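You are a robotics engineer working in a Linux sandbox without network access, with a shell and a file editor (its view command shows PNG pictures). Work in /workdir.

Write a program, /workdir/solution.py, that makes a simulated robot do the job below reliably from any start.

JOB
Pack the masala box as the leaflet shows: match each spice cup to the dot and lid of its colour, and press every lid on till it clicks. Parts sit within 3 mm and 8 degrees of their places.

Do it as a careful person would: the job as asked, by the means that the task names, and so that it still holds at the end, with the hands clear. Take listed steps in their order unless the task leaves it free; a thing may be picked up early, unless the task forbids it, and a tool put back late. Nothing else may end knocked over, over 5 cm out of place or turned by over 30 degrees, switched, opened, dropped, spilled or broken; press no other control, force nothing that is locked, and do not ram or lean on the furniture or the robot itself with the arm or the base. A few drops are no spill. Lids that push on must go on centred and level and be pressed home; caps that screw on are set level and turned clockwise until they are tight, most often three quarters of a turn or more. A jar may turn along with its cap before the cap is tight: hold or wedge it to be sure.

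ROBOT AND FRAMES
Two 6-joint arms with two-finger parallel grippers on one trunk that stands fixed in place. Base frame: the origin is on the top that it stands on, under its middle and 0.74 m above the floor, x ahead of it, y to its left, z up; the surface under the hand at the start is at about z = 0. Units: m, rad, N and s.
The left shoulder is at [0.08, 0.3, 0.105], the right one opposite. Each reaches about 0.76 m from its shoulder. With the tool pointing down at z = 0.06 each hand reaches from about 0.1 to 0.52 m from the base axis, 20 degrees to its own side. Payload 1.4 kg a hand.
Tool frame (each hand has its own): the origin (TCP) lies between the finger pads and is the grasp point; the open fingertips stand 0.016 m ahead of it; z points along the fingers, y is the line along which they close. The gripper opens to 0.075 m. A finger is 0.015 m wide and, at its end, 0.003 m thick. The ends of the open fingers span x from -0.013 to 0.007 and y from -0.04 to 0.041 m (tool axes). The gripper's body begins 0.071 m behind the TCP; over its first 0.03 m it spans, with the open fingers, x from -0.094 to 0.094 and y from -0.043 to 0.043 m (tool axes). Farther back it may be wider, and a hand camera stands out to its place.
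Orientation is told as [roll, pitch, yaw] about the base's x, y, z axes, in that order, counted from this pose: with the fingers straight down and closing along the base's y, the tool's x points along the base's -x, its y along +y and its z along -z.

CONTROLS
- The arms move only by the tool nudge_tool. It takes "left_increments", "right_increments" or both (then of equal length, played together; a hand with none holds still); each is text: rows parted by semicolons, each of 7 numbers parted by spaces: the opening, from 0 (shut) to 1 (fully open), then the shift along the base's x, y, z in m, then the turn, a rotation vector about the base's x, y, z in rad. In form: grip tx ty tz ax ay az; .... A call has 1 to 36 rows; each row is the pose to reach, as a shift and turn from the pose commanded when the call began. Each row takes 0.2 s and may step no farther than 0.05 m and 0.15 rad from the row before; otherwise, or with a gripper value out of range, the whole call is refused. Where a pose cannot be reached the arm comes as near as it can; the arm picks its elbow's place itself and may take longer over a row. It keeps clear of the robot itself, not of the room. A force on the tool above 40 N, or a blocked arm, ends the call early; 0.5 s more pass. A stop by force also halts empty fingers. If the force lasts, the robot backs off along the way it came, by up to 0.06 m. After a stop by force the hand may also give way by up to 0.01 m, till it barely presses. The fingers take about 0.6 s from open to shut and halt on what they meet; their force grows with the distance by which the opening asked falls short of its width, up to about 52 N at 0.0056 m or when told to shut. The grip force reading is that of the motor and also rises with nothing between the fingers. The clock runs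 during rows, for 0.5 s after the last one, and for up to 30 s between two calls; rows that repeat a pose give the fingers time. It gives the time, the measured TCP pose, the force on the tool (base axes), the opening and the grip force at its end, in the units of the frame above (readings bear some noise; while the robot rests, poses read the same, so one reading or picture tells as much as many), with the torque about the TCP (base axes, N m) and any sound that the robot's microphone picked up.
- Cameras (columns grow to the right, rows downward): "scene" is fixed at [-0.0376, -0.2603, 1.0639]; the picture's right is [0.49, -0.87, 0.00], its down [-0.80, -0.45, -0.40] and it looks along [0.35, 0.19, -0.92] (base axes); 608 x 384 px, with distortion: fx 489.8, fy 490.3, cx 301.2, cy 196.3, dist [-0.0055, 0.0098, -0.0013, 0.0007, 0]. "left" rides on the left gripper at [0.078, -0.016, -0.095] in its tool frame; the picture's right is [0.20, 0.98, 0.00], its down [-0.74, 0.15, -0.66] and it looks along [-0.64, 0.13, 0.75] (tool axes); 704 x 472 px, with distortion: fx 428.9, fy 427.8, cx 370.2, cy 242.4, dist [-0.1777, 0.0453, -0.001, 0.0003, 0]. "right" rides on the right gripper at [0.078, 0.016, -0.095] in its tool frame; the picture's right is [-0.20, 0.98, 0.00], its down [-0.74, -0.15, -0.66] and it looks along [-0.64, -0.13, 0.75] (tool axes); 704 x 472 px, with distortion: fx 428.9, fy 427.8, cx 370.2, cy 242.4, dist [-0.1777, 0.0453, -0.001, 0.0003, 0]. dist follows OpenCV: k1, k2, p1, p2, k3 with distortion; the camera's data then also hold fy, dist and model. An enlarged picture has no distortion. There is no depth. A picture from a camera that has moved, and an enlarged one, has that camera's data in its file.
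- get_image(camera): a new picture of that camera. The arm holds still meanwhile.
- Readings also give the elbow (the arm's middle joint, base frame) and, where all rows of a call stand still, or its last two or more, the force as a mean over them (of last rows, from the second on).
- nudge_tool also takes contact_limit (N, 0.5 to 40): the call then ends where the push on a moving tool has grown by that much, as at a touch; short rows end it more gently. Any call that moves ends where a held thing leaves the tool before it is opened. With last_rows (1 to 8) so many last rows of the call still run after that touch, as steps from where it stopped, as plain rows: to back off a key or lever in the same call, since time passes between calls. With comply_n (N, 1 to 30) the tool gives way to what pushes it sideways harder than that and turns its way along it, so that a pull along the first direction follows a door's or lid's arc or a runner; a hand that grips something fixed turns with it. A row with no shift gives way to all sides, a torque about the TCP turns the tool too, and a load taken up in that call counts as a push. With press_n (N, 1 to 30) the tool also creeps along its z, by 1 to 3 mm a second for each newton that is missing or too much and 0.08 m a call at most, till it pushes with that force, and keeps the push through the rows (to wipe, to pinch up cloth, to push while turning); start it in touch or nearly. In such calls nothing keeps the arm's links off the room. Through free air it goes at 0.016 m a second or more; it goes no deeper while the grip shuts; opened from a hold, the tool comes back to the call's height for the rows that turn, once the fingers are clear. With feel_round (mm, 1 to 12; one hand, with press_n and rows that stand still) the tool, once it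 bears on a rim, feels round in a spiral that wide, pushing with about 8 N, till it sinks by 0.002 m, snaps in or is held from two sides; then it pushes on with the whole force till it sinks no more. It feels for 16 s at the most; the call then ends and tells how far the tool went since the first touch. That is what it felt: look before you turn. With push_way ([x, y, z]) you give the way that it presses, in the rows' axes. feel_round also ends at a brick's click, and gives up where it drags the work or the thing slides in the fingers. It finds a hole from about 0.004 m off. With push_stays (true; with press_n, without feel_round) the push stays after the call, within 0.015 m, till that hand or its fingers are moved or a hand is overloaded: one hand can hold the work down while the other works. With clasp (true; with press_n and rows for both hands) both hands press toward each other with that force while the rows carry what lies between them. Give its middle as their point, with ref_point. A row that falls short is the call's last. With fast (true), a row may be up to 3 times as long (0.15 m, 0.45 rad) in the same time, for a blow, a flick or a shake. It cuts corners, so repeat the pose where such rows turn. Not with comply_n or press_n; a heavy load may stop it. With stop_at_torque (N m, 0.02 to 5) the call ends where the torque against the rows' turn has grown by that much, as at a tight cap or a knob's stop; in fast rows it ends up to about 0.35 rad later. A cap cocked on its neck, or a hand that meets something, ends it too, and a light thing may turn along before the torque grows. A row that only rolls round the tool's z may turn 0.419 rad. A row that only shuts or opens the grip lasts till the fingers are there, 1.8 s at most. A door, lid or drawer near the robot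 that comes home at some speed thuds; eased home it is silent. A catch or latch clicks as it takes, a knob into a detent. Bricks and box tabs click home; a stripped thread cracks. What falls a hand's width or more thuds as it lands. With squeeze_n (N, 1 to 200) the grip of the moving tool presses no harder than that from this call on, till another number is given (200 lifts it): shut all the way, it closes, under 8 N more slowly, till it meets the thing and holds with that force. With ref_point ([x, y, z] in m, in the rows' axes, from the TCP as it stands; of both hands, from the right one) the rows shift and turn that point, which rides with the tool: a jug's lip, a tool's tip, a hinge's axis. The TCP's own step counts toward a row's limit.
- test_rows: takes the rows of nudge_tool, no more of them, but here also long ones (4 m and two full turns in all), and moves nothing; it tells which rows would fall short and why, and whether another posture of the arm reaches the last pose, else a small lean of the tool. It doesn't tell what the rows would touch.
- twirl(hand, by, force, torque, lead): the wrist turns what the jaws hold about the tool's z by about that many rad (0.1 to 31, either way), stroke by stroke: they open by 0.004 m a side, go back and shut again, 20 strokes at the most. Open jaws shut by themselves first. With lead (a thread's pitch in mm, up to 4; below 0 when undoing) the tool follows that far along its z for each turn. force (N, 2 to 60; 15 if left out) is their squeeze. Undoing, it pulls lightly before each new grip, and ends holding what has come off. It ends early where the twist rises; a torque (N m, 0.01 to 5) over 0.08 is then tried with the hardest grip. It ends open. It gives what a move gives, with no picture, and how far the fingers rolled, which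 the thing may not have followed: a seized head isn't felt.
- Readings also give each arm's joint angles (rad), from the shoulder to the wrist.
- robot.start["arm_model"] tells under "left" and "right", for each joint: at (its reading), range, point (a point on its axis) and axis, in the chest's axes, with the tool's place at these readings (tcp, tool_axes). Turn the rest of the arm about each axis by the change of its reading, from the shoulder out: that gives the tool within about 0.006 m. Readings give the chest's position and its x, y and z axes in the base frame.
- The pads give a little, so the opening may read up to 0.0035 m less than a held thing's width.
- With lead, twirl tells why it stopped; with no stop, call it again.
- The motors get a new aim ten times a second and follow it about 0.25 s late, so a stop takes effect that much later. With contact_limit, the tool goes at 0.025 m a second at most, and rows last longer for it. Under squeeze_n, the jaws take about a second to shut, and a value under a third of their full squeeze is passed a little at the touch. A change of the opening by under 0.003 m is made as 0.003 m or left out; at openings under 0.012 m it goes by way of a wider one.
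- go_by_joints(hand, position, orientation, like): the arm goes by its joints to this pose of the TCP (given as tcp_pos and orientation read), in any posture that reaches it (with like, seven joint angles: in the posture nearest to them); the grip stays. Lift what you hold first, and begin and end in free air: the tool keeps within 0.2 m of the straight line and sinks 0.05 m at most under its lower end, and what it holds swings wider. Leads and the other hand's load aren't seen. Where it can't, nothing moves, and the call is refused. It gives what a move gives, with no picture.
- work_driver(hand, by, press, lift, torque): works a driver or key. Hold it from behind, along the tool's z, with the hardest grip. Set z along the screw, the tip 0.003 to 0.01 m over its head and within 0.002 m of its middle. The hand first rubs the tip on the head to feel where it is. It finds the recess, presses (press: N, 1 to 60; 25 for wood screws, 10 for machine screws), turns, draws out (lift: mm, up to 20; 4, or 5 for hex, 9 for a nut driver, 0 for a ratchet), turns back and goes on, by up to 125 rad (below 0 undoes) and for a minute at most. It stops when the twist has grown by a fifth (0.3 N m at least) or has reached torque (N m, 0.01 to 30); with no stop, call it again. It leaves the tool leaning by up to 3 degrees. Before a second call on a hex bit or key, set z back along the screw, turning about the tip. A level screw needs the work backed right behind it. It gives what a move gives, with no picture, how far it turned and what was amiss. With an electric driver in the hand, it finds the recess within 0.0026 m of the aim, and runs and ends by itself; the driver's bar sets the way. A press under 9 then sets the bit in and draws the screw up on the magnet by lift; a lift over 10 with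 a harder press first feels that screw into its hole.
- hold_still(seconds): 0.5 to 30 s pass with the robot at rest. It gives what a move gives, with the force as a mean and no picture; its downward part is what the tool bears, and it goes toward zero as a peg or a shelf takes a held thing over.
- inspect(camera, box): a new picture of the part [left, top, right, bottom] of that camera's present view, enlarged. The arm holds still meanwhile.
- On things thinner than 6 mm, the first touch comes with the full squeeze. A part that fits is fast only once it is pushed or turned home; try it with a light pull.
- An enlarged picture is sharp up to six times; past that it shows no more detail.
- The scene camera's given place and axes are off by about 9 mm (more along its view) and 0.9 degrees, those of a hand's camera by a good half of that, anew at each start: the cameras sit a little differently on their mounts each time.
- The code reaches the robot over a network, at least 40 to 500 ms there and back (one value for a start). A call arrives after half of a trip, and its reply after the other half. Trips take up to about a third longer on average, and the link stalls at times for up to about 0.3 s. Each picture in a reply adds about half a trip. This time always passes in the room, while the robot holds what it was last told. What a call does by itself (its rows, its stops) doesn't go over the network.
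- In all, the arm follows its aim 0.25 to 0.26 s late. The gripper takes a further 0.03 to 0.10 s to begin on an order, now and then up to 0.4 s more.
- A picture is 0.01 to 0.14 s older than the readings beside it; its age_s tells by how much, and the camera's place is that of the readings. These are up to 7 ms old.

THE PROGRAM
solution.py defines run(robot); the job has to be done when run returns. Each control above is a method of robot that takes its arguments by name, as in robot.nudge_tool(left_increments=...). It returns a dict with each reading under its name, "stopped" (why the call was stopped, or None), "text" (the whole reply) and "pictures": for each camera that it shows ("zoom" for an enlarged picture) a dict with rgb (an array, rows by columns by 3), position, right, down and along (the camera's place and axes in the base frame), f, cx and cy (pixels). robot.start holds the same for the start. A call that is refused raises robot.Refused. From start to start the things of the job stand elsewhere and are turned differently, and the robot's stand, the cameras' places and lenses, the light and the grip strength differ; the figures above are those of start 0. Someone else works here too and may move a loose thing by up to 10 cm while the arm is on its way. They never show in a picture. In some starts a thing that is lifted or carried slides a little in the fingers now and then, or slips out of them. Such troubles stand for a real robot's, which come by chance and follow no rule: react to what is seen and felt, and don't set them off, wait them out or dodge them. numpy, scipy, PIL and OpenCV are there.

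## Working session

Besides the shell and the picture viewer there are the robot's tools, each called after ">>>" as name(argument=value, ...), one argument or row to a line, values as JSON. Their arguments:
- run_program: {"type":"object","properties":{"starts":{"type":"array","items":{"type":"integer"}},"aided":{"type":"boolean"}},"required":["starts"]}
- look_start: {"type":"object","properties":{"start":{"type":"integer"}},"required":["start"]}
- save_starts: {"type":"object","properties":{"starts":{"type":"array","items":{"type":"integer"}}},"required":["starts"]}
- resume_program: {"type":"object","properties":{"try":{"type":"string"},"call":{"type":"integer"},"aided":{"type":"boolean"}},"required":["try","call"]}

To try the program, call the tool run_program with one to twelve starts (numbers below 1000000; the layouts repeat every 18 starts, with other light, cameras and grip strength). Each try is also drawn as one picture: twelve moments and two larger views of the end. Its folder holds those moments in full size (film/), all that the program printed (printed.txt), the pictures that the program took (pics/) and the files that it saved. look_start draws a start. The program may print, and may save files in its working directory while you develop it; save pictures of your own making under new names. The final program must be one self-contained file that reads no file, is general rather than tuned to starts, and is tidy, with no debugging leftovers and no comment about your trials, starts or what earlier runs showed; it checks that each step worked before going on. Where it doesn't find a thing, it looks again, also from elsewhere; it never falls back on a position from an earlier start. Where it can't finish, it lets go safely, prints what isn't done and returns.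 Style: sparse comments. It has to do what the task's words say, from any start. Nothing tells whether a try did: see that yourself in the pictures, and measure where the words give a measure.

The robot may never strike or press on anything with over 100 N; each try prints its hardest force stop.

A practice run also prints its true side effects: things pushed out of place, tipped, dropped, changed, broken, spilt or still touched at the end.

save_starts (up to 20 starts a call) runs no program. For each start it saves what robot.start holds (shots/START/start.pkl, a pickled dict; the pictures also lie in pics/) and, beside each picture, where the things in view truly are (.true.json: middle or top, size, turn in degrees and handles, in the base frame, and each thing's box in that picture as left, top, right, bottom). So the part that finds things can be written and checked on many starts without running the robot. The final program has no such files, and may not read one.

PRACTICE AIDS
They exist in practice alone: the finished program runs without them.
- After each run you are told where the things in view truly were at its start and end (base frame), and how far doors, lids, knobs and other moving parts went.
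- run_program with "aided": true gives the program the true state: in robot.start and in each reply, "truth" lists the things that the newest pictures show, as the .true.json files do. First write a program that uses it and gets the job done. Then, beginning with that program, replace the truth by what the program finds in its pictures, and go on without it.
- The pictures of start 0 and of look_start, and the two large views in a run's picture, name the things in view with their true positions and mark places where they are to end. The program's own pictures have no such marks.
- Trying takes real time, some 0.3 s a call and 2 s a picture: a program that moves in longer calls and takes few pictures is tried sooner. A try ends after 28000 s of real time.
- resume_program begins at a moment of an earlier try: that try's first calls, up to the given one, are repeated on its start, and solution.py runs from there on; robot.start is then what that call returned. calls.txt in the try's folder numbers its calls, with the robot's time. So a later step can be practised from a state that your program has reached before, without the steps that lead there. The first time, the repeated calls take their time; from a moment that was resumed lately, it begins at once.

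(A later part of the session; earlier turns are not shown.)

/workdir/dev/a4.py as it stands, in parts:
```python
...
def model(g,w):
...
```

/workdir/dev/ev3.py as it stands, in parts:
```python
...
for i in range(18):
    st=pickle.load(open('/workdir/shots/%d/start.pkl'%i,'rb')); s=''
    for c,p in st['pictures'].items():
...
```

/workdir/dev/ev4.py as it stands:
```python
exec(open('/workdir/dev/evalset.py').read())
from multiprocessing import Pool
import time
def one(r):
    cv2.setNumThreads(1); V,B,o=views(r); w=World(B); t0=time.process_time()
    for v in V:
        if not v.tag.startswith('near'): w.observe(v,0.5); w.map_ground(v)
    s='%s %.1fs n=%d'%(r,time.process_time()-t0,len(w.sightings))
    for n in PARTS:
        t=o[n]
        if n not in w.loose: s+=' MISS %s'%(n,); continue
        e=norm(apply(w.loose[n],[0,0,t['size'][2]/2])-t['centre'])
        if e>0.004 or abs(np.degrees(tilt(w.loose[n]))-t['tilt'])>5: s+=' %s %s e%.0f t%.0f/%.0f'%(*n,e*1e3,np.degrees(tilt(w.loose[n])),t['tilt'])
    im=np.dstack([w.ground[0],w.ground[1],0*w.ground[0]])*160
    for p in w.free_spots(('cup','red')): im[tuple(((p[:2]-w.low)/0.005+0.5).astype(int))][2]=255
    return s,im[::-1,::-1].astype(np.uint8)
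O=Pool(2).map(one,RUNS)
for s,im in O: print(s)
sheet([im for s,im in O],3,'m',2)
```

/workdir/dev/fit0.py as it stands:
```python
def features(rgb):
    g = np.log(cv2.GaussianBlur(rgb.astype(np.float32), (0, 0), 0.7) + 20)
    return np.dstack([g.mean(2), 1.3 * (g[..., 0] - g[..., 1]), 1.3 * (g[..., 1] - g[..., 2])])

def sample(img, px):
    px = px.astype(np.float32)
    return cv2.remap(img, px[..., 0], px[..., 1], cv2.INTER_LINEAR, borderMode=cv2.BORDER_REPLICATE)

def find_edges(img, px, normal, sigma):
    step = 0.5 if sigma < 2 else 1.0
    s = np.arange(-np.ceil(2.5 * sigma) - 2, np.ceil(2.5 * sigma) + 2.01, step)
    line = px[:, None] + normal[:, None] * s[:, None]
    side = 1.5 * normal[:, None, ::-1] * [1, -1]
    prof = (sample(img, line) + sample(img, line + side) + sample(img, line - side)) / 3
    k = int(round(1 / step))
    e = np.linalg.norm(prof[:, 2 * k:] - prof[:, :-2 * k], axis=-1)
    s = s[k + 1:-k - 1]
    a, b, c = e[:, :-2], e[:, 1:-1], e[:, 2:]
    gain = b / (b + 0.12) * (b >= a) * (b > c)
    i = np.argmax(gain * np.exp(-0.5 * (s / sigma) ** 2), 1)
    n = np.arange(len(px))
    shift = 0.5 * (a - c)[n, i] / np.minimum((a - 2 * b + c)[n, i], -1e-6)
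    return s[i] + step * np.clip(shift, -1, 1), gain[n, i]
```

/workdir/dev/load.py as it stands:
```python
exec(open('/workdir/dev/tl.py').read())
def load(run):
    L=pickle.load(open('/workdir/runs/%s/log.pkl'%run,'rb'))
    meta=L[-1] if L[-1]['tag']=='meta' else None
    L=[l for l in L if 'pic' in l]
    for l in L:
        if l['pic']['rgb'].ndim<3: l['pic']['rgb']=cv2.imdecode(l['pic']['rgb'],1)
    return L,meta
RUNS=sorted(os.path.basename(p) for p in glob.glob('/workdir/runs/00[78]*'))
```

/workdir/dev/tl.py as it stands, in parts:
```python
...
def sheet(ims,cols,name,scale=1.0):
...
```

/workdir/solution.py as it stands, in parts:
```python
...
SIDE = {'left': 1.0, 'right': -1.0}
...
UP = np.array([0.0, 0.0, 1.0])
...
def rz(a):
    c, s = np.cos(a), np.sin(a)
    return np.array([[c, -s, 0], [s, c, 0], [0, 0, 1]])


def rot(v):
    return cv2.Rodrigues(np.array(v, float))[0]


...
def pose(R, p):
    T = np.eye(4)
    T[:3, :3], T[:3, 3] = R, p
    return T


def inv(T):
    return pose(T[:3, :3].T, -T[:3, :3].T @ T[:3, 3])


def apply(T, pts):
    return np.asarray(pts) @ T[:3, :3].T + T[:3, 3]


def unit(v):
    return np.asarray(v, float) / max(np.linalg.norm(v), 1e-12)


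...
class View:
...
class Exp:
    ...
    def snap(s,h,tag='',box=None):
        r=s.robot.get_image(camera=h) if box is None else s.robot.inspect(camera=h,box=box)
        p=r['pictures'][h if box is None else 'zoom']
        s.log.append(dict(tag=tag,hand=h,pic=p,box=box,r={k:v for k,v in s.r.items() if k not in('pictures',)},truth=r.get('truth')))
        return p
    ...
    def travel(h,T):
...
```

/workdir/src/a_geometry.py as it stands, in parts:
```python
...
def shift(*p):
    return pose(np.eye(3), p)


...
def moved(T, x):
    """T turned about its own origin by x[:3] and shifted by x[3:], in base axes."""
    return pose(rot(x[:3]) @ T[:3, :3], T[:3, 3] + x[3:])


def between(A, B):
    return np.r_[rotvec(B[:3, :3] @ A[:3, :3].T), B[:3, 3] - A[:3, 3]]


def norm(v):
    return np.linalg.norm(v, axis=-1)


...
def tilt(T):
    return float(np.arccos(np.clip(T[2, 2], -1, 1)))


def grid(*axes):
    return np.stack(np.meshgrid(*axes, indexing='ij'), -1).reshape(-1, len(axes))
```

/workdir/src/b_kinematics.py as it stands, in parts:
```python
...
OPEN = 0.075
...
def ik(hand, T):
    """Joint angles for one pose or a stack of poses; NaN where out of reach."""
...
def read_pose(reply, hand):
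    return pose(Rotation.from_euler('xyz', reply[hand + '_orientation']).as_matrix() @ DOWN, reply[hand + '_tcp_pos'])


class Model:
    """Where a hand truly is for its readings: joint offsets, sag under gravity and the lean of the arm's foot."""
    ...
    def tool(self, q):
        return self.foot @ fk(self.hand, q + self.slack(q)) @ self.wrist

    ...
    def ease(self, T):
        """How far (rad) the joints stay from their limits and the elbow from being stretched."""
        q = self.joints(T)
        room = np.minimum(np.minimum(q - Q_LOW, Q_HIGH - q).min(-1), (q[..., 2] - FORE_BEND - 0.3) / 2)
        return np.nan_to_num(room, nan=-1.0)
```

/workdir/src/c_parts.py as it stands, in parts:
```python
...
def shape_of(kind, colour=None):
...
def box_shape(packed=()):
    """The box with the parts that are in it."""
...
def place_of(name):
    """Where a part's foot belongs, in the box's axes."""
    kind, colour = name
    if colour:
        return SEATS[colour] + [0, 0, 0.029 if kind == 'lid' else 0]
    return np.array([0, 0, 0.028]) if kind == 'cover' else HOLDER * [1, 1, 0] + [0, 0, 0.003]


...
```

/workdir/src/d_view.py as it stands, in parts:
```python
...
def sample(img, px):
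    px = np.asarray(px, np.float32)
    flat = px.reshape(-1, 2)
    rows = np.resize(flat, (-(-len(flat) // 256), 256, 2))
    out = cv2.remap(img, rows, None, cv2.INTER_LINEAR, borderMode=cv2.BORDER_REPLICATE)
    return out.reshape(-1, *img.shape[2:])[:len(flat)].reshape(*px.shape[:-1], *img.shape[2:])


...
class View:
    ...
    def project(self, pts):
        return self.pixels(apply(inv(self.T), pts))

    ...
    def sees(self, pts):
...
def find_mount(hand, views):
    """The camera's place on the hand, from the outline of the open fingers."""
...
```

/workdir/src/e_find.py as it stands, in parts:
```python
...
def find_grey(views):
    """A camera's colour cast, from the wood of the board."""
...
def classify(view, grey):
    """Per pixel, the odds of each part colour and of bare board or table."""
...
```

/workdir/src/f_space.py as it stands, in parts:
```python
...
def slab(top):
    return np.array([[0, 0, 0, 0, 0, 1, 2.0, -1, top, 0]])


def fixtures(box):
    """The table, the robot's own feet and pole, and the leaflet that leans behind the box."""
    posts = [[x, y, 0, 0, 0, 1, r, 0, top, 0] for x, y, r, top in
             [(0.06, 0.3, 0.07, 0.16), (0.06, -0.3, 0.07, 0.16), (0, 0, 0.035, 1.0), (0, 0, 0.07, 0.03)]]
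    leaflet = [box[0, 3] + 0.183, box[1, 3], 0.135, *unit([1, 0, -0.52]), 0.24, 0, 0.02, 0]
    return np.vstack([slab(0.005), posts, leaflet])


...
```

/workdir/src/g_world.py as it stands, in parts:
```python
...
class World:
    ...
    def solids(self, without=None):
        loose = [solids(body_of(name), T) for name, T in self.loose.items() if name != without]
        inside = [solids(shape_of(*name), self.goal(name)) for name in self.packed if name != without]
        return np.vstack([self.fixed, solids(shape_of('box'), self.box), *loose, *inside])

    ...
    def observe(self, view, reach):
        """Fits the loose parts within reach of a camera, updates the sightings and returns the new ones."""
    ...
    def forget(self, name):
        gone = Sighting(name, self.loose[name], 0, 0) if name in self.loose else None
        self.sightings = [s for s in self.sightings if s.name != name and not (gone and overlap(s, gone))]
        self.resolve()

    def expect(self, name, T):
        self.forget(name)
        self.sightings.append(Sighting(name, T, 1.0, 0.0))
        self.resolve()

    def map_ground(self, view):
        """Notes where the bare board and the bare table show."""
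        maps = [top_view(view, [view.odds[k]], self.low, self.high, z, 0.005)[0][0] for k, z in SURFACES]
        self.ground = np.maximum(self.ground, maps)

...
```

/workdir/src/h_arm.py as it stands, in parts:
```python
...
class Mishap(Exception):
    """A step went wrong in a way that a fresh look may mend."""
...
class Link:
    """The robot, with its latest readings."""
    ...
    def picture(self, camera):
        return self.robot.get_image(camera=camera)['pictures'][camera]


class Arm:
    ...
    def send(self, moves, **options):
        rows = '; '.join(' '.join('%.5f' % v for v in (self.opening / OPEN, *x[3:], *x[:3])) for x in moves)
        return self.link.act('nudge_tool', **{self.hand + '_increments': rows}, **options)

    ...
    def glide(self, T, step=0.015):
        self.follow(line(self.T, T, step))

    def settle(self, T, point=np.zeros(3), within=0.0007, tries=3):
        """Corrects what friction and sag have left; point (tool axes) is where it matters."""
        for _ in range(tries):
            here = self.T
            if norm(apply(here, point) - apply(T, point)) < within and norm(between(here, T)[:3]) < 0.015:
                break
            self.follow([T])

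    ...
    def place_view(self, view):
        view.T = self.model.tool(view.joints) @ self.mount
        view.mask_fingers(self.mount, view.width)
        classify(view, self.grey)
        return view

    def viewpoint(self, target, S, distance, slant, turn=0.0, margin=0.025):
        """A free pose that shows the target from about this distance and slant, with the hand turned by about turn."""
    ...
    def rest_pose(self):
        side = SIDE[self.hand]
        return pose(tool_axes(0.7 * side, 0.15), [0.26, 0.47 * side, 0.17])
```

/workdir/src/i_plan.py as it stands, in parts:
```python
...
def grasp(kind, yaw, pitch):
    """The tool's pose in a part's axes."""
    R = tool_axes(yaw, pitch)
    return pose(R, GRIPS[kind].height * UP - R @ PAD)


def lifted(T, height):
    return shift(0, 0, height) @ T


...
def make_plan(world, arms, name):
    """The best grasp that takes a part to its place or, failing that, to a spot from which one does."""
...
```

```bash
cd /workdir && cat > src/j_job.py <<'E'
# ---------------------------------------------------------------- getting to know the table

Shot = namedtuple('Shot', 'arm joints tool fit')
SURVEY = [(-0.17, -0.32), (0.02, -0.3), (-0.17, -0.08), (-0.17, 0.12), (0.02, 0.15), (0.02, 0.35), (-0.17, 0.35)]
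ANYWHERE = np.array([[0.15, -0.5], [0.65, 0.5]])


def spot_box(view, low, high, packed=(), others=NOTHING):
    """The box's fit, searched for over an area."""
    score, T = find_box(view, low, high, packed)
    if score < 2.5:
        return Fit(T)
    near = norm(T[:3, 3] - view.eye) < 0.6
    sigmas = (8, 6, 4, 3, 2, 1.5, 1.2) if near else (3, 2, 1.5, 1.2)
    return fit(view, box_shape(packed), T, 0.1 if near else 0.02, 0.02 if near else (0.01, 0.01, 0.003), sigmas, others)


def calibrate(arms, shots, box):
    """Fits the arms' models and the box's pose to all pictures of the box; returns that pose and the worst misfit."""
    noise = np.diag(np.repeat([0.001, 0.0004], 3) ** 2)
    weights = [np.linalg.inv(np.linalg.cholesky(np.linalg.inv(s.fit.info + np.eye(6)) + noise)) for s in shots]

    def unpack(x):
        models = {arm: Model(arm.hand, Model.MEAN + Model.SPREAD * y) for arm, y in zip(arms, x[3:].reshape(2, -1))}
        return moved(box, 0.01 * np.r_[0, 0, x[:3], 0]), models

    def misfit(x):
        T, models = unpack(x)
        gaps = [w @ between(s.fit.T, s.tool @ inv(models[s.arm].tool(s.joints)) @ T) for s, w in zip(shots, weights)]
        return np.r_[np.ravel(gaps), x[3:]]

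    result = least_squares(misfit, np.zeros(3 + 2 * len(Model.MEAN)), loss='soft_l1', f_scale=2)
    box, models = unpack(result.x)
    for arm in arms:
        arm.model = models[arm]
    return box, norm(result.fun[:6 * len(shots)].reshape(-1, 6))


class Scout:
    def __init__(self, robot):
        self.link = Link(robot)
        self.arms = [Arm(self.link, hand) for hand in SIDE]
        self.world = None
        self.out = set(self.arms)

    def obstacles(self):
        return self.world.obstacles() if self.world else slab(0.106)

    def clear(self, keep=None):
        """Takes the hands, all but one, to their resting places."""
        for arm in self.arms:
            if arm in self.out and arm is not keep:
                arm.travel(arm.rest_pose(), self.obstacles())
        self.out = {keep}

    def look_at(self, arm, target, distance, slant, turn=0.0):
        T = arm.viewpoint(np.asarray(target), self.obstacles(), distance, slant, turn)
        if T is None:
            return None
        self.clear(arm)
        arm.travel(T, self.obstacles(), 0.02)
        return arm.snap()

    def nearer(self, p):
        return self.arms[int(p[1] < 0)]

    def box_pictures(self):
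        yield View(self.link.robot.start['pictures']['scene'])
        self.clear()
        yield View(self.link.picture('scene'))
        for y in (-0.1, 0.1, 0.3, -0.3):
            yield self.look_at(self.nearer([0.4, y]), [0.4, y, BOARD], 0.33, 0.6)

    def find_box(self):
        for view in filter(None, self.box_pictures()):
            classify(view, find_grey([view]))
            found = spot_box(view, *ANYWHERE)
            if found.quality > 0.45 and found.seen > 0.6:
                return pose(rz(np.arctan2(found.T[1, 0], found.T[0, 0])), [*found.T[:2, 3], BOARD])
        raise Mishap('the box is not to be seen')

    def survey(self):
        """Calibrates both hands on the box and takes stock of the parts."""
        self.world = world = World(self.find_box())
        shots, views = [], []
        for arm in sorted(self.arms, key=lambda arm: SIDE[arm.hand] * world.box[1, 3]):
            mine = [self.look_at(arm, world.box[:3, 3], 0.23, 0.6, turn) for turn in (-1.2, 0, 1.2)]
            mine = [view for view in mine if view]
            arm.mount, arm.grey = find_mount(arm.hand, mine)[0], find_grey(mine)
            self.add_shots(arm, mine, shots)
            targets = [world.box[:3, 3] + [dx, dy, 0] for dx, dy in SURVEY]
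            targets = sorted((p for p in targets if self.nearer(p) is arm), key=lambda p: abs(p[1]))
            more = [self.look_at(arm, p, 0.33, 0.45) for p in targets]
            more = [view for view in more if view]
            arm.mount, arm.grey = find_mount(arm.hand, mine + more)[0], find_grey(mine + more)
            shots = [s for s in shots if s.arm is not arm]
            self.add_shots(arm, mine + more, shots)
            views += [(arm, view) for view in mine + more]
        world.fixed = fixtures(world.box)
        for arm, view in views:
            world.observe(arm.place_view(view), 0.5)
            world.map_ground(view)
        world.surveyed = True

    def add_shots(self, arm, views, shots):
        centre = self.world.box[:2, 3]
        for view in views:
            found = spot_box(arm.place_view(view), centre - 0.08, centre + 0.08)
            if found.quality > 0.5 and found.seen > 0.5:
                shots.append(Shot(arm, view.joints, view.T @ inv(arm.mount), found))
        self.world.box, self.misfit = calibrate(self.arms, shots, self.world.box)


# ---------------------------------------------------------------- the job

def levelled(T):
    """A round part's pose without its turn, and without a lean too slight to be told."""
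    lean = np.cross(UP, T[:3, 2])
    return pose(rot(unit(lean) * tilt(T) * (tilt(T) > 0.06)), T[:3, 3])


class Job(Scout):
    def take(self, name):
        """Picks a part up after a close look at it, and returns the plan for it."""
        world, kind, grip = self.world, name[0], GRIPS[name[0]]
        for _ in range(4):
            plan = make_plan(world, self.arms, name)
            if plan.cost == np.inf:
                raise Mishap('no hand reaches it')
            arm, hold = plan.arm, grasp(kind, plan.pick, plan.pitch)
            self.clear(arm)
            arm.opening = OPEN
            look = world.loose[name] @ hold @ LOOK
            arm.travel(look, world.obstacles())
            view = arm.snap()
            seen = [s for s in world.observe(view, 0.25) if s.name == name]
            world.map_ground(view)
            if not seen:
                raise Mishap('it is not where it was')
            P = max(seen, key=lambda s: s.proof).T
            mid = apply(P, grip.height * UP)
            P = levelled(P)
            P[:3, 3] += mid - apply(P, grip.height * UP)
            world.expect(name, P)
            gap = between(look, P @ hold @ LOOK)
            if norm(gap[3:]) < 0.012 and norm(gap[:3]) < 0.2:
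                break
        T = P @ hold
        arm.opening = grip.approach
        arm.glide(T @ shift(0, 0, -0.02))
        arm.glide(T, 0.007)
        arm.settle(T, within=0.001)
        arm.grip(0.0, squeeze_n=grip.squeeze)
        if abs(arm.width - grip.width) > 0.006:
            raise Mishap('the grasp missed')
        arm.load = Load(name, inv(grasp(kind, 0, plan.pitch)))
        world.forget(name)
        arm.glide(lifted(T, 0.03 if kind == 'spoon' else 0.018), 0.008)
        return plan

    def see_load(self, arm, view):
        shape, T = shape_of(*arm.load.name), arm.T @ arm.load.T
        found = fit(view, shape, T, 0.1, 0.004, (6, 4, 3, 2, 1.5, 1.2))
        if found.quality > 0.35:
            arm.load = arm.load._replace(T=inv(arm.T) @ found.T)
        return found

    def see_box(self, arm, view):
        others = solids(shape_of(*arm.load.name), arm.T @ arm.load.T) if arm.load else NOTHING
        return fit(view, box_shape(self.world.packed), self.world.box, (0.004, 0.004, 0.01), (0.003, 0.003, 0.0015),
                   others=others)

    def put(self, plan):
        world, arm = self.world, plan.arm
        name = arm.load.name
        kind, grip = name[0], GRIPS[name[0]]
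        final = plan.spot is None
        rise, goal = (grip.rise, world.goal(name)) if final else (0.02, plan.spot)

        def aim(height):
            return lifted(goal @ pose(rz(plan.place), 0) @ inv(arm.load.T), height)

        arm.travel(aim(rise), world.obstacles(), 0.008)
        arm.settle(aim(rise), within=0.002, tries=1)
        view = arm.snap()
        self.see_load(arm, view)
        if final:
            box = self.see_box(arm, view)
            goal = box.T @ shift(*place_of(name))
        foot = arm.load.T[:3, 3]
        arm.settle(aim(rise), foot, 0.0015, 2)
        above = {'cup': 0.009, 'lid': 0.01, 'cover': 0.015, 'spoon': 0.028}[kind]
        arm.glide(aim(above), 0.008)
        arm.settle(aim(above), foot)
        if kind in ('cup', 'spoon') or not final:
            arm.glide(aim(-0.0005), 0.004)
        else:
            arm.send(np.zeros((12, 6)), press_n=28, push_way=[0, 0, -1])
            arm.glide(arm.T)
        self.rested = arm.T @ arm.load.T
        arm.load = None
        arm.grip(grip.release)
        arm.glide(lifted(arm.T, 0.022), 0.008)
        if final:
            world.packed.add(name)
        else:
            world.expect(name, goal)

    def run(self):
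        self.survey()
        for name in PARTS:
            for _ in range(4):
                try:
                    self.put(self.take(name))
                except Mishap as mishap:
                    print(name, mishap)
                    for arm in self.arms:
                        if arm.load:
                            return
                if name in self.world.packed or name not in self.world.loose:
                    break
        self.clear()


def run(robot):
    Job(robot).run()
E
cat > dev/trace.py <<'E'


# dev tracing
import time as _time, pickle as _pickle, functools as _ft
np.set_printoptions(precision=1,suppress=True,linewidth=200)
_LOG=[]; _NP=[0]; _J=[None]
def _mm(x): return np.round(np.asarray(x)*1e3,1)
def _clock(): return '%6.1f'%_J[0].link.reply['clock']
def _wrap(owner,name,after):
    f=getattr(owner,name) if isinstance(owner,type) else owner[name]
    def g(*a,**k):
        r=f(*a,**k); after(r,*a,**k); return r
    if isinstance(owner,type): setattr(owner,name,g)
    else: owner[name]=g
def _act(r,self,control,**k):
    _LOG.append((control,k,{a:b for a,b in r.items() if a!='pictures'}))
    h=[x for x in SIDE if x+'_increments' in k]
    ex=[l for l in r['text'].split('\n') if not l.startswith(('left_','right_','chest','clock')) and 'joints allow' not in l]
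    opt={a:b for a,b in k.items() if 'increments' not in a}
    if ex or r['stopped'] or opt:
        print(_clock(),'#%d'%len(_LOG),opt,r['stopped'],ex,*([np.array(r[h[0]+'_ft_force']),'w',_mm(r[h[0]+'_width']),r[h[0]+'_grasp_force']] if h else []))
def _pic(r,self,camera):
    _LOG.append(('get_image',camera,dict(r,rgb=None))); _NP[0]+=1
_wrap(Link,'act',_act); _wrap(Link,'picture',_pic)
def _f(f): return 'q%.2f s%.2f p%.2f'%(f.quality,f.seen,f.proof)
_wrap(globals(),'spot_box',lambda f,*a:print(_clock(),'spot_box',_f(f),_mm(f.T[:3,3])) if f.seen else 0)
_wrap(globals(),'calibrate',lambda r,*a:print(_clock(),'calibrate',_mm(r[0][:3,3]),np.degrees(np.arctan2(r[0][1,0],r[0][0,0])).round(1),r[1]))
_wrap(globals(),'make_plan',lambda p,w,arms,n:print(_clock(),'PLAN',n,_mm(w.loose[n][:3,3]),'t%.0f'%np.degrees(tilt(w.loose[n])),'%.1f'%p.cost,*([p.arm.hand,np.degrees([p.pitch,p.pick,p.place]).round(),None if p.spot is None else _mm(p.spot[:3,3])] if p.arm else [])))
def _load(f,self,arm,view):
    T=inv(arm.T)@f.T; a=T[:3,2]; g=apply(T,GRIPS[arm.load.name[0]].height*UP)-PAD
    print(_clock(),'#%d'%len(_LOG),'load',_f(f),'grip pt',_mm(g),'pitch %.1f roll %.1f'%(np.degrees(np.arctan2(-a[0],-a[2])),np.degrees(np.arcsin(a[1]))))
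_wrap(Job,'see_load',_load)
_wrap(Job,'see_box',lambda f,self,*a,**k:print(_clock(),'box',_f(f),_mm(between(self.world.box,f.T))))
def _put(r,self,plan):
    if plan.spot is None:
        T=inv(self.world.box)@self.rested; print(_clock(),'rested',_mm(T[:3,3]),'tilt %.1f'%np.degrees(tilt(T)))
_wrap(Job,'put',_put)
def _settle(r,self,T,point=np.zeros(3),within=0.0007,tries=3):
    if within<=0.001: print(_clock(),'#%d'%len(_LOG),'  settled',_mm(apply(self.T,point)-apply(T,point)),_mm(between(T,self.T)[:3]))
_wrap(Arm,'settle',_settle)
_wrap(Scout,'survey',lambda r,self:print(_clock(),'surveyed; missing',[n for n in PARTS if n not in self.world.loose],'cpu %.0f'%_time.process_time()))
def run(robot):
    _J[0]=job=Job(robot)
    try: job.run()
    finally:
        print(_clock(),'end cpu %.0f pics %d calls %d'%(_time.process_time(),_NP[0],len(_LOG)))
        _pickle.dump((_LOG,[(a.hand,a.model.x,a.mount,a.grey) for a in job.arms],job.world and job.world.box),open('log.pkl','wb'))
E
cat > dev/build.sh <<'E'
#!/bin/bash
# build.sh [extra dev files]: concatenates src into solution.py
cd /workdir; cat src/[a-z]_*.py "$@" > solution.py; python -c "import ast;ast.parse(open('solution.py').read())" && wc -l solution.py
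E
chmod +x dev/build.sh; dev/build.sh dev/trace.py
```

```text
1331 solution.py
```

>>> run_program(
  starts=[8,15],
)

```text
start 8: the program ran to its end; ended at 455 s after 313 calls; force stops 0; side effects: none; picture: runs/009_start8/film.png
truly, at the start (base frame, m): turmeric cup middle [0.495, 0.4, 0.03], turned -90.0 degrees; chilli cup middle [0.4, 0.58, 0.03], turned -90.0 degrees; fennel cup middle [0.495, 0.49, 0.03], turned -90.0 degrees; salt cup middle [0.4, 0.4, 0.03], turned -90.0 degrees; mustard cup middle [0.495, 0.58, 0.03], turned -90.0 degrees; cumin cup middle [0.203, 0.509, 0.025], turned 76.0 degrees; coriander cup middle [0.407, 0.51, 0.03], turned 5.0 degrees; spice spoon middle [0.271, -0.13, 0.059], turned -90.0 degrees; spice cup lid middle [0.249, 0.291, 0.025], turned 49.0 degrees; spice cup lid middle [0.313, 0.478, 0.025], turned -172.0 degrees; spice cup lid middle [0.265, 0.05, 0.025], turned -90.0 degrees; spice cup lid middle [0.228, -0.029, 0.025], turned 1.0 degrees; spice cup lid middle [0.273, 0.151, 0.025], turned 83.0 degrees; spice cup lid middle [0.313, 0.588, 0.025], turned -98.0 degrees; spice cup lid middle [0.207, 0.398, 0.021], turned 80.0 degrees; masala box lid middle [0.448, -0.119, 0.042], turned 6.0 degrees
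truly, at the end (base frame, m): turmeric cup middle [0.431, 0.229, 0.034], turned -113.0 degrees; chilli cup middle [0.432, 0.166, 0.034], turned 140.0 degrees; fennel cup middle [0.486, 0.197, 0.034], turned -128.0 degrees; salt cup middle [0.486, 0.26, 0.034], turned -60.0 degrees; mustard cup middle [0.431, 0.292, 0.034], turned 166.0 degrees; spice spoon middle [0.271, -0.13, 0.059], turned -90.0 degrees; spice cup lid middle [0.431, 0.229, 0.058], turned 31.0 degrees; spice cup lid middle [0.432, 0.166, 0.058], turned 132.0 degrees; spice cup lid middle [0.486, 0.197, 0.058], turned -51.0 degrees; spice cup lid middle [0.486, 0.26, 0.058], turned 62.0 degrees; spice cup lid middle [0.431, 0.292, 0.058], turned 117.0 degrees; spice cup lid middle [0.376, 0.261, 0.058], turned -153.0 degrees; spice cup lid middle [0.376, 0.198, 0.058], turned -17.0 degrees; masala box lid middle [0.432, 0.23, 0.073], turned 43.0 degrees; ghee pot middle [0.205, -0.625, 0.021], turned -90.0 degrees; spice parts board middle [0.38, 0.23, 0.017], turned -90.0 degrees
13.7 31.5
 365.5 #247 load q0.57 s0.76 p0.41 grip pt [ 0.   0.1 -0.8] pitch 5.6 roll 0.4
 365.5 box q0.52 s0.63 p2.50 [-3.8 -6.  -2.  -0.8 -0.5 -0.3]
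 368.2 #250   settled [ 0.2  0.1 -0.3] [-3.1 -2.9  3.8]
 371.2 #251 {'press_n': 28, 'push_way': [0, 0, -1]} None ['heard: snap'] [ 0.9 -0.4 28.3] w 13.7 31.6
 374.4 rested [-3.2 62.6 27.2] tilt 1.0
 374.4 PLAN ('lid', 'blue') [307.3 589.2  10.3] t0 1.1 left [ 5. 49. -7.] None
 383.0 #261   settled [-0.   0.1 -0.9] [ 1.  -1.8  1.3]
 384.6 #262 {'squeeze_n': 40} None [] [0.4 0.3 0.9] w 13.3 33.9
 389.6 #265 load q0.67 s0.75 p0.62 grip pt [ 0.3  0.1 -1. ] pitch 5.1 roll 0.3
 389.6 box q0.54 s0.60 p2.78 [-1.6 -4.3  0.2 -0.7  0.4  0.1]
 393.2 #269   settled [ 0.  -0.   0.1] [ 5.3 -2.5  2.1]
 396.2 #270 {'press_n': 28, 'push_way': [0, 0, -1]} None ['heard: snap'] [ 1.6  0.4 27.2] w 13.3 34.3
 399.4 rested [-58.   32.   27.6] tilt 0.5
 399.4 PLAN ('lid', 'orange') [207.7 398.3   8.2] t19 4.3 left [  5.  79. -18.] None
 407.3 #278   settled [ 0.3 -0.   0.8] [-1.3  1.  -2.2]
 408.9 #279 {'squeeze_n': 40} None [] [0.  0.3 0.4] w 13.3 37.4
 416.3 #284 load q0.67 s0.75 p0.62 grip pt [ 0.6  0.3 -0.2] pitch 4.8 roll -0.5
 416.3 box q0.55 s0.61 p3.00 [-1.2 -5.2  1.3 -1.  -0.4 -0.6]
 418.1 #286   settled [-0.5 -0.   0.3] [ 2.6 -1.1  5. ]
 421.1 #287 {'press_n': 28, 'push_way': [0, 0, -1]} None ['heard: snap'] [ 2.1  0.5 28.1] w 13.3 37.6
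 424.5 rested [-58.1 -31.1  27.7] tilt 0.6
 424.5 PLAN ('cover', None) [ 449.9 -117.1   12. ] t0 1.4 left [ 32. -47. -11.] None
 432.6 #297   settled [-0.2 -0.8 -0.6] [2.  2.5 1.9]
 434.3 #298 {'squeeze_n': 200} None [] [-4.3  4.3  1. ] w 26.1 51.0
 441.3 #303 load q0.35 s0.62 p0.22 grip pt [-1.4  0.2 -1.7] pitch 31.9 roll -0.3
 441.3 box q0.00 s0.00 p0.00 [0. 0. 0. 0. 0. 0.]
 445.7 #308   settled [ 0.2 -0.1  0.2] [-5.2  0.1  4. ]
 448.7 #309 {'press_n': 28, 'push_way': [0, 0, -1]} None ['heard: snap'] [-12.7   1.4  27.3] w 26.1 50.7
 451.9 rested [-0.8  0.6 23. ] tilt 0.8
 451.9 PLAN ('spoon', None) [ 270.3 -127.3   11.9] t0 inf left [   5. -180.    0.] None
('spoon', None) no hand reaches it
 451.9 PLAN ('spoon', None) [ 270.3 -127.3   11.9] t0 inf left [   5. -180.    0.] None
('spoon', None) no hand reaches it
 451.9 PLAN ('spoon', None) [ 270.3 -127.3   11.9] t0 inf left [   5. -180.    0.] None
('spoon', None) no hand reaches it
 451.9 PLAN ('spoon', None) [ 270.3 -127.3   11.9] t0 inf left [   5. -180.    0.] None
('spoon', None) no hand reaches it
 454.7 end cpu 41 pics 43 calls 313

start 15: the program ran to its end; ended at 262 s after 165 calls; force stops 0; side effects: none; picture: runs/009_start15/film.png
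truly, at the start (base frame, m): chilli cup middle [0.332, 0.015, 0.03], turned -93.0 degrees; fennel cup middle [0.475, 0.156, 0.03], turned 154.0 degrees; mustard cup middle [0.21, 0.123, 0.027], turned 5.0 degrees; cumin cup middle [0.257, -0.003, 0.03], turned -80.0 degrees; coriander cup middle [0.4, 0.09, 0.03], turned -90.0 degrees; spice spoon middle [0.271, -0.53, 0.059], turned -90.0 degrees; spice cup lid middle [0.265, -0.17, 0.025], turned -90.0 degrees; spice cup lid middle [0.309, 0.111, 0.025], turned 131.0 degrees; spice cup lid middle [0.367, -0.357, 0.025], turned -73.0 degrees; spice cup lid middle [0.227, -0.464, 0.025], turned -29.0 degrees; spice cup lid middle [0.265, -0.26, 0.025], turned -90.0 degrees; spice cup lid middle [0.244, 0.238, 0.022], turned -158.0 degrees; spice cup lid middle [0.25, -0.09, 0.025], turned 111.0 degrees; masala box lid middle [0.432, -0.538, 0.042], turned -5.0 degrees; masala box middle [0.43, -0.184, 0.032], turned -90.0 degrees; spice parts board middle [0.38, -0.17, 0.017], turned -90.0 degrees
truly, at the end (base frame, m): turmeric cup middle [0.439, -0.247, 0.034], turned 127.0 degrees; chilli cup middle [0.444, -0.31, 0.034], turned -45.0 degrees; fennel cup middle [0.495, -0.273, 0.034], turned 68.0 degrees; salt cup middle [0.49, -0.21, 0.034], turned -85.0 degrees; mustard cup middle [0.432, -0.186, 0.034], turned -27.0 degrees; cumin cup middle [0.381, -0.221, 0.034], turned -134.0 degrees; coriander cup middle [0.386, -0.121, 0.03], turned 6.0 degrees; spice spoon middle [0.271, -0.53, 0.059], turned -90.0 degrees; spice cup lid middle [0.265, -0.17, 0.025], turned -90.0 degrees; spice cup lid middle [0.367, -0.357, 0.025], turned -73.0 degrees; spice cup lid middle [0.227, -0.464, 0.025], turned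 -29.0 degrees; spice cup lid middle [0.265, -0.26, 0.025], turned -90.0 degrees; spice cup lid middle [0.244, 0.238, 0.022], turned -158.0 degrees; spice cup lid middle [0.25, -0.09, 0.025], turned 111.0 degrees; masala box lid middle [0.432, -0.538, 0.042], turned -5.0 degrees; spice parts board middle [0.38, -0.17, 0.017], turned -90.0 degrees
79 p0.69 grip pt [-0.3  0.1 -1.9] pitch 12.6 roll 0.2
 137.6 #80   settled [ 0.2 -0.9  0.6] [-2.7 -0.8 -1.7]
 141.4 PLAN ('cup', 'green') [336.5 -49.2  12. ] t0 0.3 right [ 13.  42. -17.] None
 155.1 #89   settled [-0.1  0.8 -0.4] [-0.9 -0.6 -2. ]
 157.3 #90 {'squeeze_n': 15} None [] [1.5 0.5 2.5] w 50.5 15.5
 162.6 #94 load q0.74 s0.82 p0.68 grip pt [ 1.3 -0.1 -1.8] pitch 12.8 roll -0.2
 162.6 box q0.53 s0.39 p0.85 [ 1.5 -1.3 -3.8 -1.3  2.  -0.4]
 168.5 #100   settled [-0.1  0.4 -0.7] [ 0.4 -0.6  0.2]
 172.2 rested [ 52.4 -29.7   4.4] tilt 0.0
 172.2 PLAN ('cup', 'white') [404.8  -1.4  12. ] t0 0.2 right [13. 41. 41.] None
 179.2 #107   settled [-0.4 -0.3 -0.1] [-1.5  5.   3.8]
 181.8 #108 {'squeeze_n': 15} None [] [0.  0.3 0. ] w 51.3 13.5
 186.3 #112 load q0.57 s0.81 p0.39 grip pt [ 0.2 -0.1 -2. ] pitch 12.5 roll -0.2
 186.3 box q0.52 s0.36 p1.03 [ 3.5 -3.6 -9.7 -0.4  1.6 -0.5]
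 192.2 #118   settled [ 0.1 -0.2 -0.2] [ 0.1  1.  -1.8]
 195.9 rested [53.7 32.5  4.7] tilt 0.2
 195.9 PLAN ('cup', 'black') [223.1 121.4  13.2] t26 1.0 right [ 13. 133.  97.] None
 206.3 #128   settled [-0.1  1.   0.2] [ 0.9 -1.3  3.7]
 208.5 #129 {'squeeze_n': 15} None [] [-0.4  1.4  1.7] w 51.3 15.5
 214.3 #133 load q0.58 s0.86 p0.34 grip pt [-0.7 -0.1  3.4] pitch 9.6 roll -0.7
 214.3 box q0.62 s0.31 p1.23 [-0.2  3.4 -5.3  0.1 -0.3  0.5]
 219.4 #138   settled [ 0.5 -0.2 -0.7] [-0.1 -0.8 -3.5]
 223.1 rested [-0.2 63.   3.9] tilt 0.3
 223.1 PLAN ('cup', 'blue') [262.4  -4.3  12.4] t0 0.3 right [13. 56. -3.] None
 230.6 #145   settled [-0.   0.6  0.7] [-0.4 -1.  -7.1]
 232.8 #146 {'squeeze_n': 15} None [] [-0.5 -0.4  0.3] w 50.9 14.5
 237.6 #149 load q0.72 s0.82 p0.65 grip pt [ 1.1 -0.1 -0.8] pitch 12.8 roll -0.2
 237.6 box q0.60 s0.54 p2.33 [ 0.3 -1.7  0.6 -1.   0.8 -0.2]
 241.1 #152   settled [-0.3 -0.1  0.2] [-5.3  1.5 -4. ]
 244.8 rested [-55.3  32.1   3.2] tilt 0.3
 244.8 PLAN ('cup', 'orange') [406.3  89.4  11.6] t0 2.0 right [32. 49. 27.] None
 254.4 #162   settled [-1.   0.1 -0.3] [-1.6 -0.6 -1.1]
 256.6 #163 {'squeeze_n': 15} None [] [-0.8 -1.3  0.4] w 50.9 10.1
 262.1 #165 {} stopped in row 16 (right hand): the held thing left the tool; the commanded pose is now the measured one ['stopped in row 16 (right hand): the held thing left the tool; the commanded pose is now the measured one'] [ 0.4 -0.6 -0.2] w 31.5 0.0
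('cup', 'orange') stopped in row 16 (right hand): the held thing left the tool; the commanded pose is now the measured one
 262.1 end cpu 40 pics 28 calls 165
```

View /workdir/runs/009_start15/film.png

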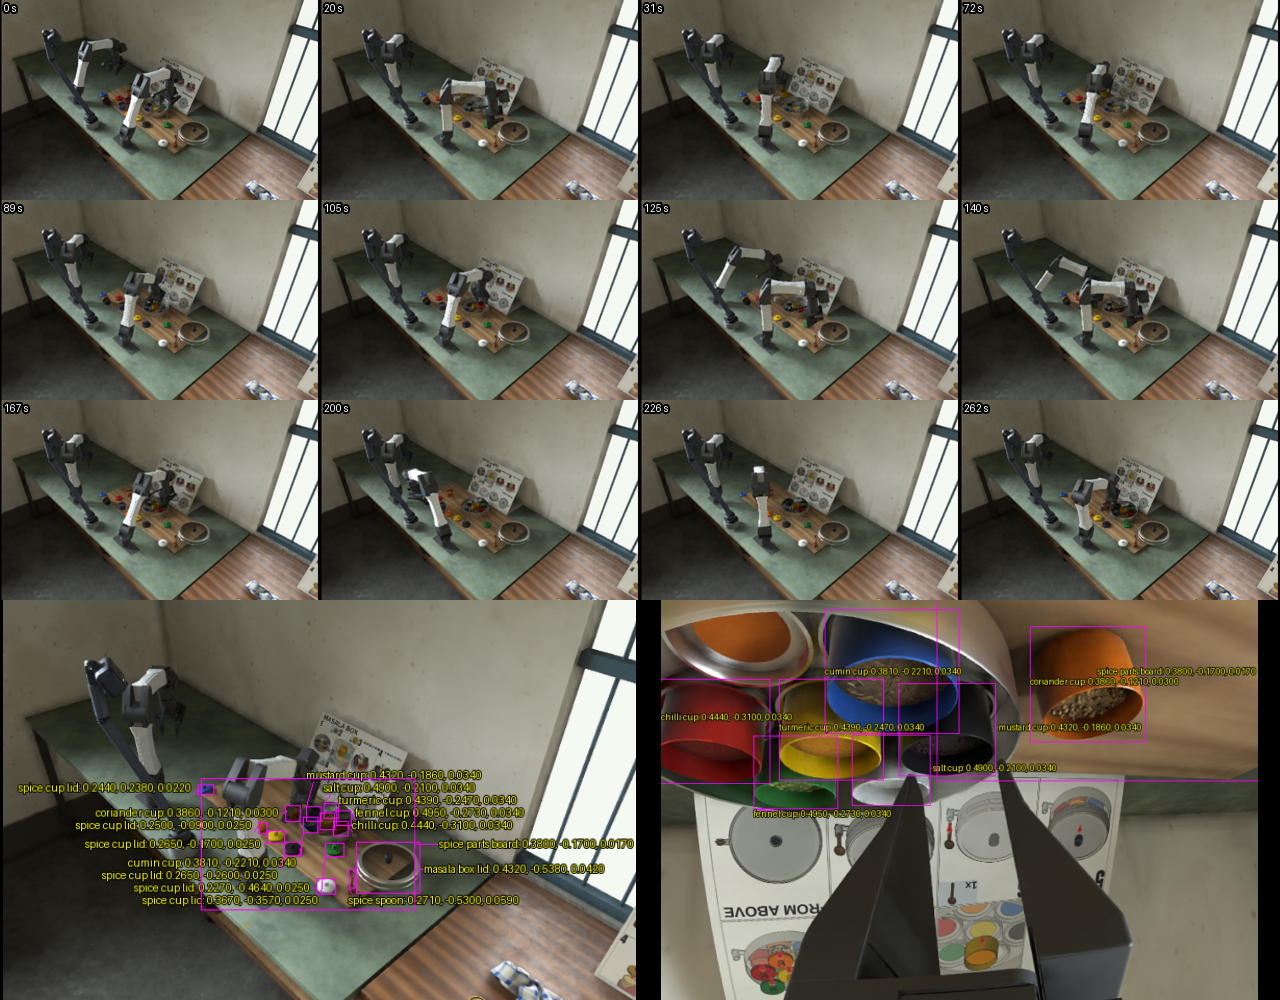

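```bash
cd /workdir && head -42 runs/009_start15/printed.txt | cut -c1-220; grep -h "rested\|snap" runs/009_start8/printed.txt | cut -c1-160; tail -4 runs/009_start15/calls.txt | cut -c1-900
```

```text
   0.0 spot_box q0.55 s1.00 p3.25 [ 391.5 -154.2   11.1]
   9.9 spot_box q0.68 s0.93 p3.20 [ 426.7 -162.3    2.9]
   9.9 spot_box q0.70 s0.91 p3.19 [ 427.1 -160.     0.3]
   9.9 spot_box q0.71 s0.92 p3.28 [ 426.3 -159.2    1.4]
   9.9 calibrate [ 441.2 -165.    12. ] -0.2 [2.  1.3 2.5]
  16.4 spot_box q0.68 s0.93 p3.20 [ 442.  -165.5   11.5]
  16.4 spot_box q0.71 s0.91 p3.23 [ 441.6 -164.8   11.4]
  16.4 spot_box q0.71 s0.92 p3.29 [ 439.8 -164.7   13.1]
  16.4 calibrate [ 441.5 -164.9   12. ] -0.1 [2.  1.3 2.5]
  27.7 spot_box q0.68 s0.93 p3.17 [ 424.9 -168.1    7.2]
  27.7 spot_box q0.73 s0.93 p3.79 [ 425.7 -165.6   11.4]
  27.7 spot_box q0.73 s0.90 p3.67 [ 430.5 -165.4   16.3]
  27.7 calibrate [ 434.3 -171.3   12. ] -0.5 [2.  1.4 2.6 1.2 1.4 1.3]
  38.8 spot_box q0.68 s0.93 p3.16 [ 434.8 -171.3   11.7]
  38.8 spot_box q0.73 s0.93 p3.79 [ 433.7 -170.8   12.6]
  38.8 spot_box q0.73 s0.90 p3.68 [ 434.4 -171.2   11.9]
  38.8 spot_box q0.73 s0.73 p3.04 [ 433.6 -171.5   11.7]
  38.8 spot_box q0.70 s0.77 p2.71 [ 434.6 -172.2   10.2]
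  38.8 spot_box q0.68 s0.65 p2.15 [ 437.5 -169.2    9.8]
  38.8 calibrate [ 435.3 -171.4   12. ] -0.3 [2.  1.4 2.6 1.6 1.7 1.5 0.9 1.5 2.7]
  38.8 surveyed; missing [] cpu 28
  38.8 PLAN ('cup', 'yellow') [488.7  10.   11.1] t2 0.4 right [20. 36. 19.] None
  74.8 #35   settled [-0.  -1.5 -1.6] [-5.9  3.8 -0. ]
  77.2 #36 {'squeeze_n': 15} None [] [1.8 1.2 0.7] w 50.5 17.3
  82.3 #40 load q0.73 s0.79 p0.69 grip pt [-2.  -0.4 -2.8] pitch 18.4 roll -0.7
  82.3 box q0.79 s0.50 p2.14 [ 0.8 -0.5  1.  -0.9  0.2 -0. ]
  88.2 #46   settled [ 0.9 -0.4 -0.5] [ 0.4 -2.9 -3.9]
  91.9 rested [-1.6 -0.7  6.3] tilt 0.1
  91.9 PLAN ('cup', 'red') [337.5  14.2  11.9] t2 0.5 right [13. 29. 70.] None
  98.0 #53   settled [0.1 0.5 0.8] [ 1.5 -5.  -3.5]
 100.4 #54 {'squeeze_n': 15} None [] [ 0.2 -0.2 -0.1] w 51.3 16.9
 105.2 #57 load q0.76 s0.82 p0.68 grip pt [ 0.9 -0.1 -1.8] pitch 12.9 roll -0.1
 105.2 box q0.68 s0.62 p2.25 [ 1.5  0.1  2.1 -0.7  0.8  0.6]
 110.4 #62   settled [0.2 0.4 0. ] [-0.1 -1.5  1.3]
 113.8 rested [ -1.8 -62.4   5.3] tilt 0.2
 113.8 PLAN ('cup', 'green') [479.5 152.   13. ] t1 2.4 left [ 13. -20. -52.] [336.5 -49.2  12. ]
 125.8 #71   settled [-0.3 -0.  -0.7] [ 4.4  2.  -0. ]
 128.2 #72 {'squeeze_n': 15} None [] [ 1.8 -0.8  1.7] w 50.9 15.4
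 133.1 #75 load q0.75 s0.79 p0.69 grip pt [-0.3  0.1 -1.9] pitch 12.6 roll 0.2
 137.6 #80   settled [ 0.2 -0.9  0.6] [-2.7 -0.8 -1.7]
 141.4 PLAN ('cup', 'green') [336.5 -49.2  12. ] t0 0.3 right [ 13.  42. -17.] None
 155.1 #89   settled [-0.1  0.8 -0.4] [-0.9 -0.6 -2. ]
  98.6 rested [-1.9  0.8  4.2] tilt 0.2
 124.3 rested [  0.5 -62.2   3. ] tilt 0.6
 151.5 rested [ 53.6 -29.6   6.7] tilt 0.2
 175.6 rested [52.8 31.7  4.9] tilt 0.5
 202.3 rested [-1.2 63.5  3.7] tilt 0.4
 230.2 rested [-55.6  32.7   4. ] tilt 0.2
 257.3 rested [-58.2 -32.4   4.8] tilt 0.5
 275.4 #180 {'press_n': 28, 'push_way': [0, 0, -1]} None ['heard: snap'] [ 0.1  0.4 26.5] w 13.7 32.7
 278.4 rested [-2.9  1.1 27.8] tilt 0.9
 298.9 #197 {'press_n': 28, 'push_way': [0, 0, -1]} None ['heard: snap'] [ 0.8  0.2 28.2] w 13.3 38.6
 302.2 rested [ -1.8 -61.9  27.2] tilt 1.3
 322.9 #215 {'press_n': 28, 'push_way': [0, 0, -1]} None ['heard: snap'] [-1.8  1.3 27.2] w 13.3 33.7
 326.1 rested [ 50.9 -31.1  26.2] tilt 1.2
 349.5 #235 {'press_n': 28, 'push_way': [0, 0, -1]} None ['heard: snap'] [-1.6  0.5 27.5] w 13.5 32.4
 352.6 rested [51.2 32.2 25.9] tilt 1.0
 371.2 #251 {'press_n': 28, 'push_way': [0, 0, -1]} None ['heard: snap'] [ 0.9 -0.4 28.3] w 13.7 31.6
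 374.4 rested [-3.2 62.6 27.2] tilt 1.0
 396.2 #270 {'press_n': 28, 'push_way': [0, 0, -1]} None ['heard: snap'] [ 1.6  0.4 27.2] w 13.3 34.3
 399.4 rested [-58.   32.   27.6] tilt 0.5
 421.1 #287 {'press_n': 28, 'push_way': [0, 0, -1]} None ['heard: snap'] [ 2.1  0.5 28.1] w 13.3 37.6
 424.5 rested [-58.1 -31.1  27.7] tilt 0.6
 448.7 #309 {'press_n': 28, 'push_way': [0, 0, -1]} None ['heard: snap'] [-12.7   1.4  27.3] w 26.1 50.7
 451.9 rested [-0.8  0.6 23. ] tilt 0.8
162 254.4 s nudge_tool
163 256.6 s nudge_tool
164 258.0 s nudge_tool
165 262.1 s nudge_tool
```

```bash
cd /workdir && cat > dev/lg.py <<'E'
exec(open('/workdir/dev/lab.py').read())
def log(run):
    L,A,box=pickle.load(open('/workdir/runs/%s/log.pkl'%run,'rb'))[:3]
    return L,{h:(Model(h,x),m,g) for h,x,m,g in A},box
def rows(k): return np.array([r.split() for v in k for r in ([] if 'incr' not in v else k[v].split(';'))],float)
def before(L,i): return next(l[2] for l in L[:i][::-1] if l[0]!='get_image')
E
python - <<'E'
exec(open('/workdir/dev/lg.py').read())
L,A,box=log('009_start15'); h='right'; M=A[h][0]
for i in (162,163,164):
    r0=before(L,i); T0=read_pose(r0,h); print(i+1,'from',M.tool(ik(h,T0))[:3,3]*1e3,'to',M.tool(ik(h,read_pose(L[i][2],h)))[:3,3]*1e3,L[i][2][h+'_width'],L[i][2][h+'_grasp_force'],L[i][2][h+'_ft_force'])
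    if i==164:
        for x in rows(L[i][1]):
            T=M.tool(ik(h,moved(T0,np.r_[x[4:],x[1:4]]))); P=T@inv(grasp('cup',0,np.radians(32))); print((P[:3,3]*1e3).round(1),np.degrees(tilt(P)).round(1),M.ease(T).round(2))
print(L[164][2]['text'][:1500])
E
grep -n "ghee" -l runs/*/pics/*.json shots/*/pics/*.json | head; python - <<'E'
import json,glob,collections
c=collections.defaultdict(set)
for f in glob.glob('/workdir/shots/*/pics/*.true.json'):
    d=json.load(open(f)); d=d if isinstance(d,list) else d.get('things',d)
    for t in d:
        if not any(k in t['name'] for k in (' cup','masala','spoon','board')): c[t['name']].add((f.split('/')[3],tuple(t['centre']),tuple(t['size'])))
for k,v in c.items(): print(k,sorted(v))
E
```

```text
163 from [400.2454  84.8003  46.2409] to [400.7469  84.5981  46.5237] 0.0509 10.1 [-0.8, -1.3, 0.4]
164 from [400.7469  84.5981  46.5237] to [401.441   84.0451  63.694 ] 0.049 13.8 [5.2, 4.1, 0.0]
165 from [401.441   84.0451  63.694 ] to [ 377.6289 -202.7307   99.188 ] 0.0315 0.0 [0.4, -0.6, -0.2]
[405.   88.   45.2] 0.0 0.37
[404.9  88.   62.2] 0.0 0.34
[404.9  88.   62.2] 0.0 0.34
[412.   60.6  62.2] 0.0 0.39
[417.3  33.3  62.2] 0.0 0.44
[420.7   6.5  62.2] 0.0 0.48
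[422.4 -19.9  62.2] 0.0 0.52
[422.4 -45.8  62.2] 0.0 0.56
[420.7 -70.9  62.2] 0.0 0.6
[417.5 -95.3  62.2] 0.0 0.63
[ 412.8 -118.8   62.2] 0.0 0.66
[ 406.6 -141.4   62.2] 0.0 0.69
[ 399.2 -162.9   62.2] 0.0 0.72
[ 390.4 -183.4   62.2] 0.0 0.75
[ 380.5 -202.6   62.2] 0.0 0.78
[ 380.5 -202.6   62.2] 0.0 0.78
[ 380.5 -202.6   62. ] 0.0 0.78
clock: 262.1
left_tcp_pos: [0.256, 0.4667, 0.1658]
left_orientation: [-0.007, -0.126, 0.693]
left_ft_force: [0.4, 0.9, 0.7]
left_ft_torque: [0.03, 0.01, 0.03]
left_width: 0.0566
left_grasp_force: 0.1
left_joint angles: [-0.709, 0.007, 0.0, 1.641, 1.368, 1.562, -0.016]
left_elbow: [0.077, 0.3141, 0.369]
right_tcp_pos: [0.3755, -0.2003, 0.0994]
right_orientation: [0.031, -0.576, 0.48]
right_ft_force: [0.4, -0.6, -0.2]
right_ft_torque: [0.02, 0.02, 0.01]
right_width: 0.0315
right_grasp_force: 0.0
right_joint angles: [0.255, -0.108, 0.0, 2.086, 0.606, 1.419, -0.19]
right_elbow: [0.0521, -0.302, 0.3668]
right joints allow a turn about the tool's z of: [2.269, -1.92]
chest position: [-0.0002, 0.0001, 0.1051]
chest axes: [[1.0, 0.0, 0.0], [0.0, 1.0, 0.0], [0.0, 0.0, 1.0]]
stopped in row 16 (right hand): the held thing left the tool; the commanded pose is now the measured one
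```

```bash
cd /workdir && python - <<'E'
exec(open('/workdir/dev/lab.py').read())
ims=[]
for i in range(18):
    st=pickle.load(open('/workdir/shots/%d/start.pkl'%i,'rb')); v=View(st['pictures']['scene'])
    pts=grid(np.arange(0.72,-0.1,-0.004),np.arange(0.85,-0.85,-0.004),[0.0]).reshape(205,-1,3)
    im=(sample(v.rgb,v.project(pts))*v.sees(pts)[...,None]).astype(np.uint8); cv2.putText(im,str(i),(3,15),0,0.5,(255,255,0),1); ims.append(im)
sheet(ims,3,'m')
E
```

```text
(no output)
```

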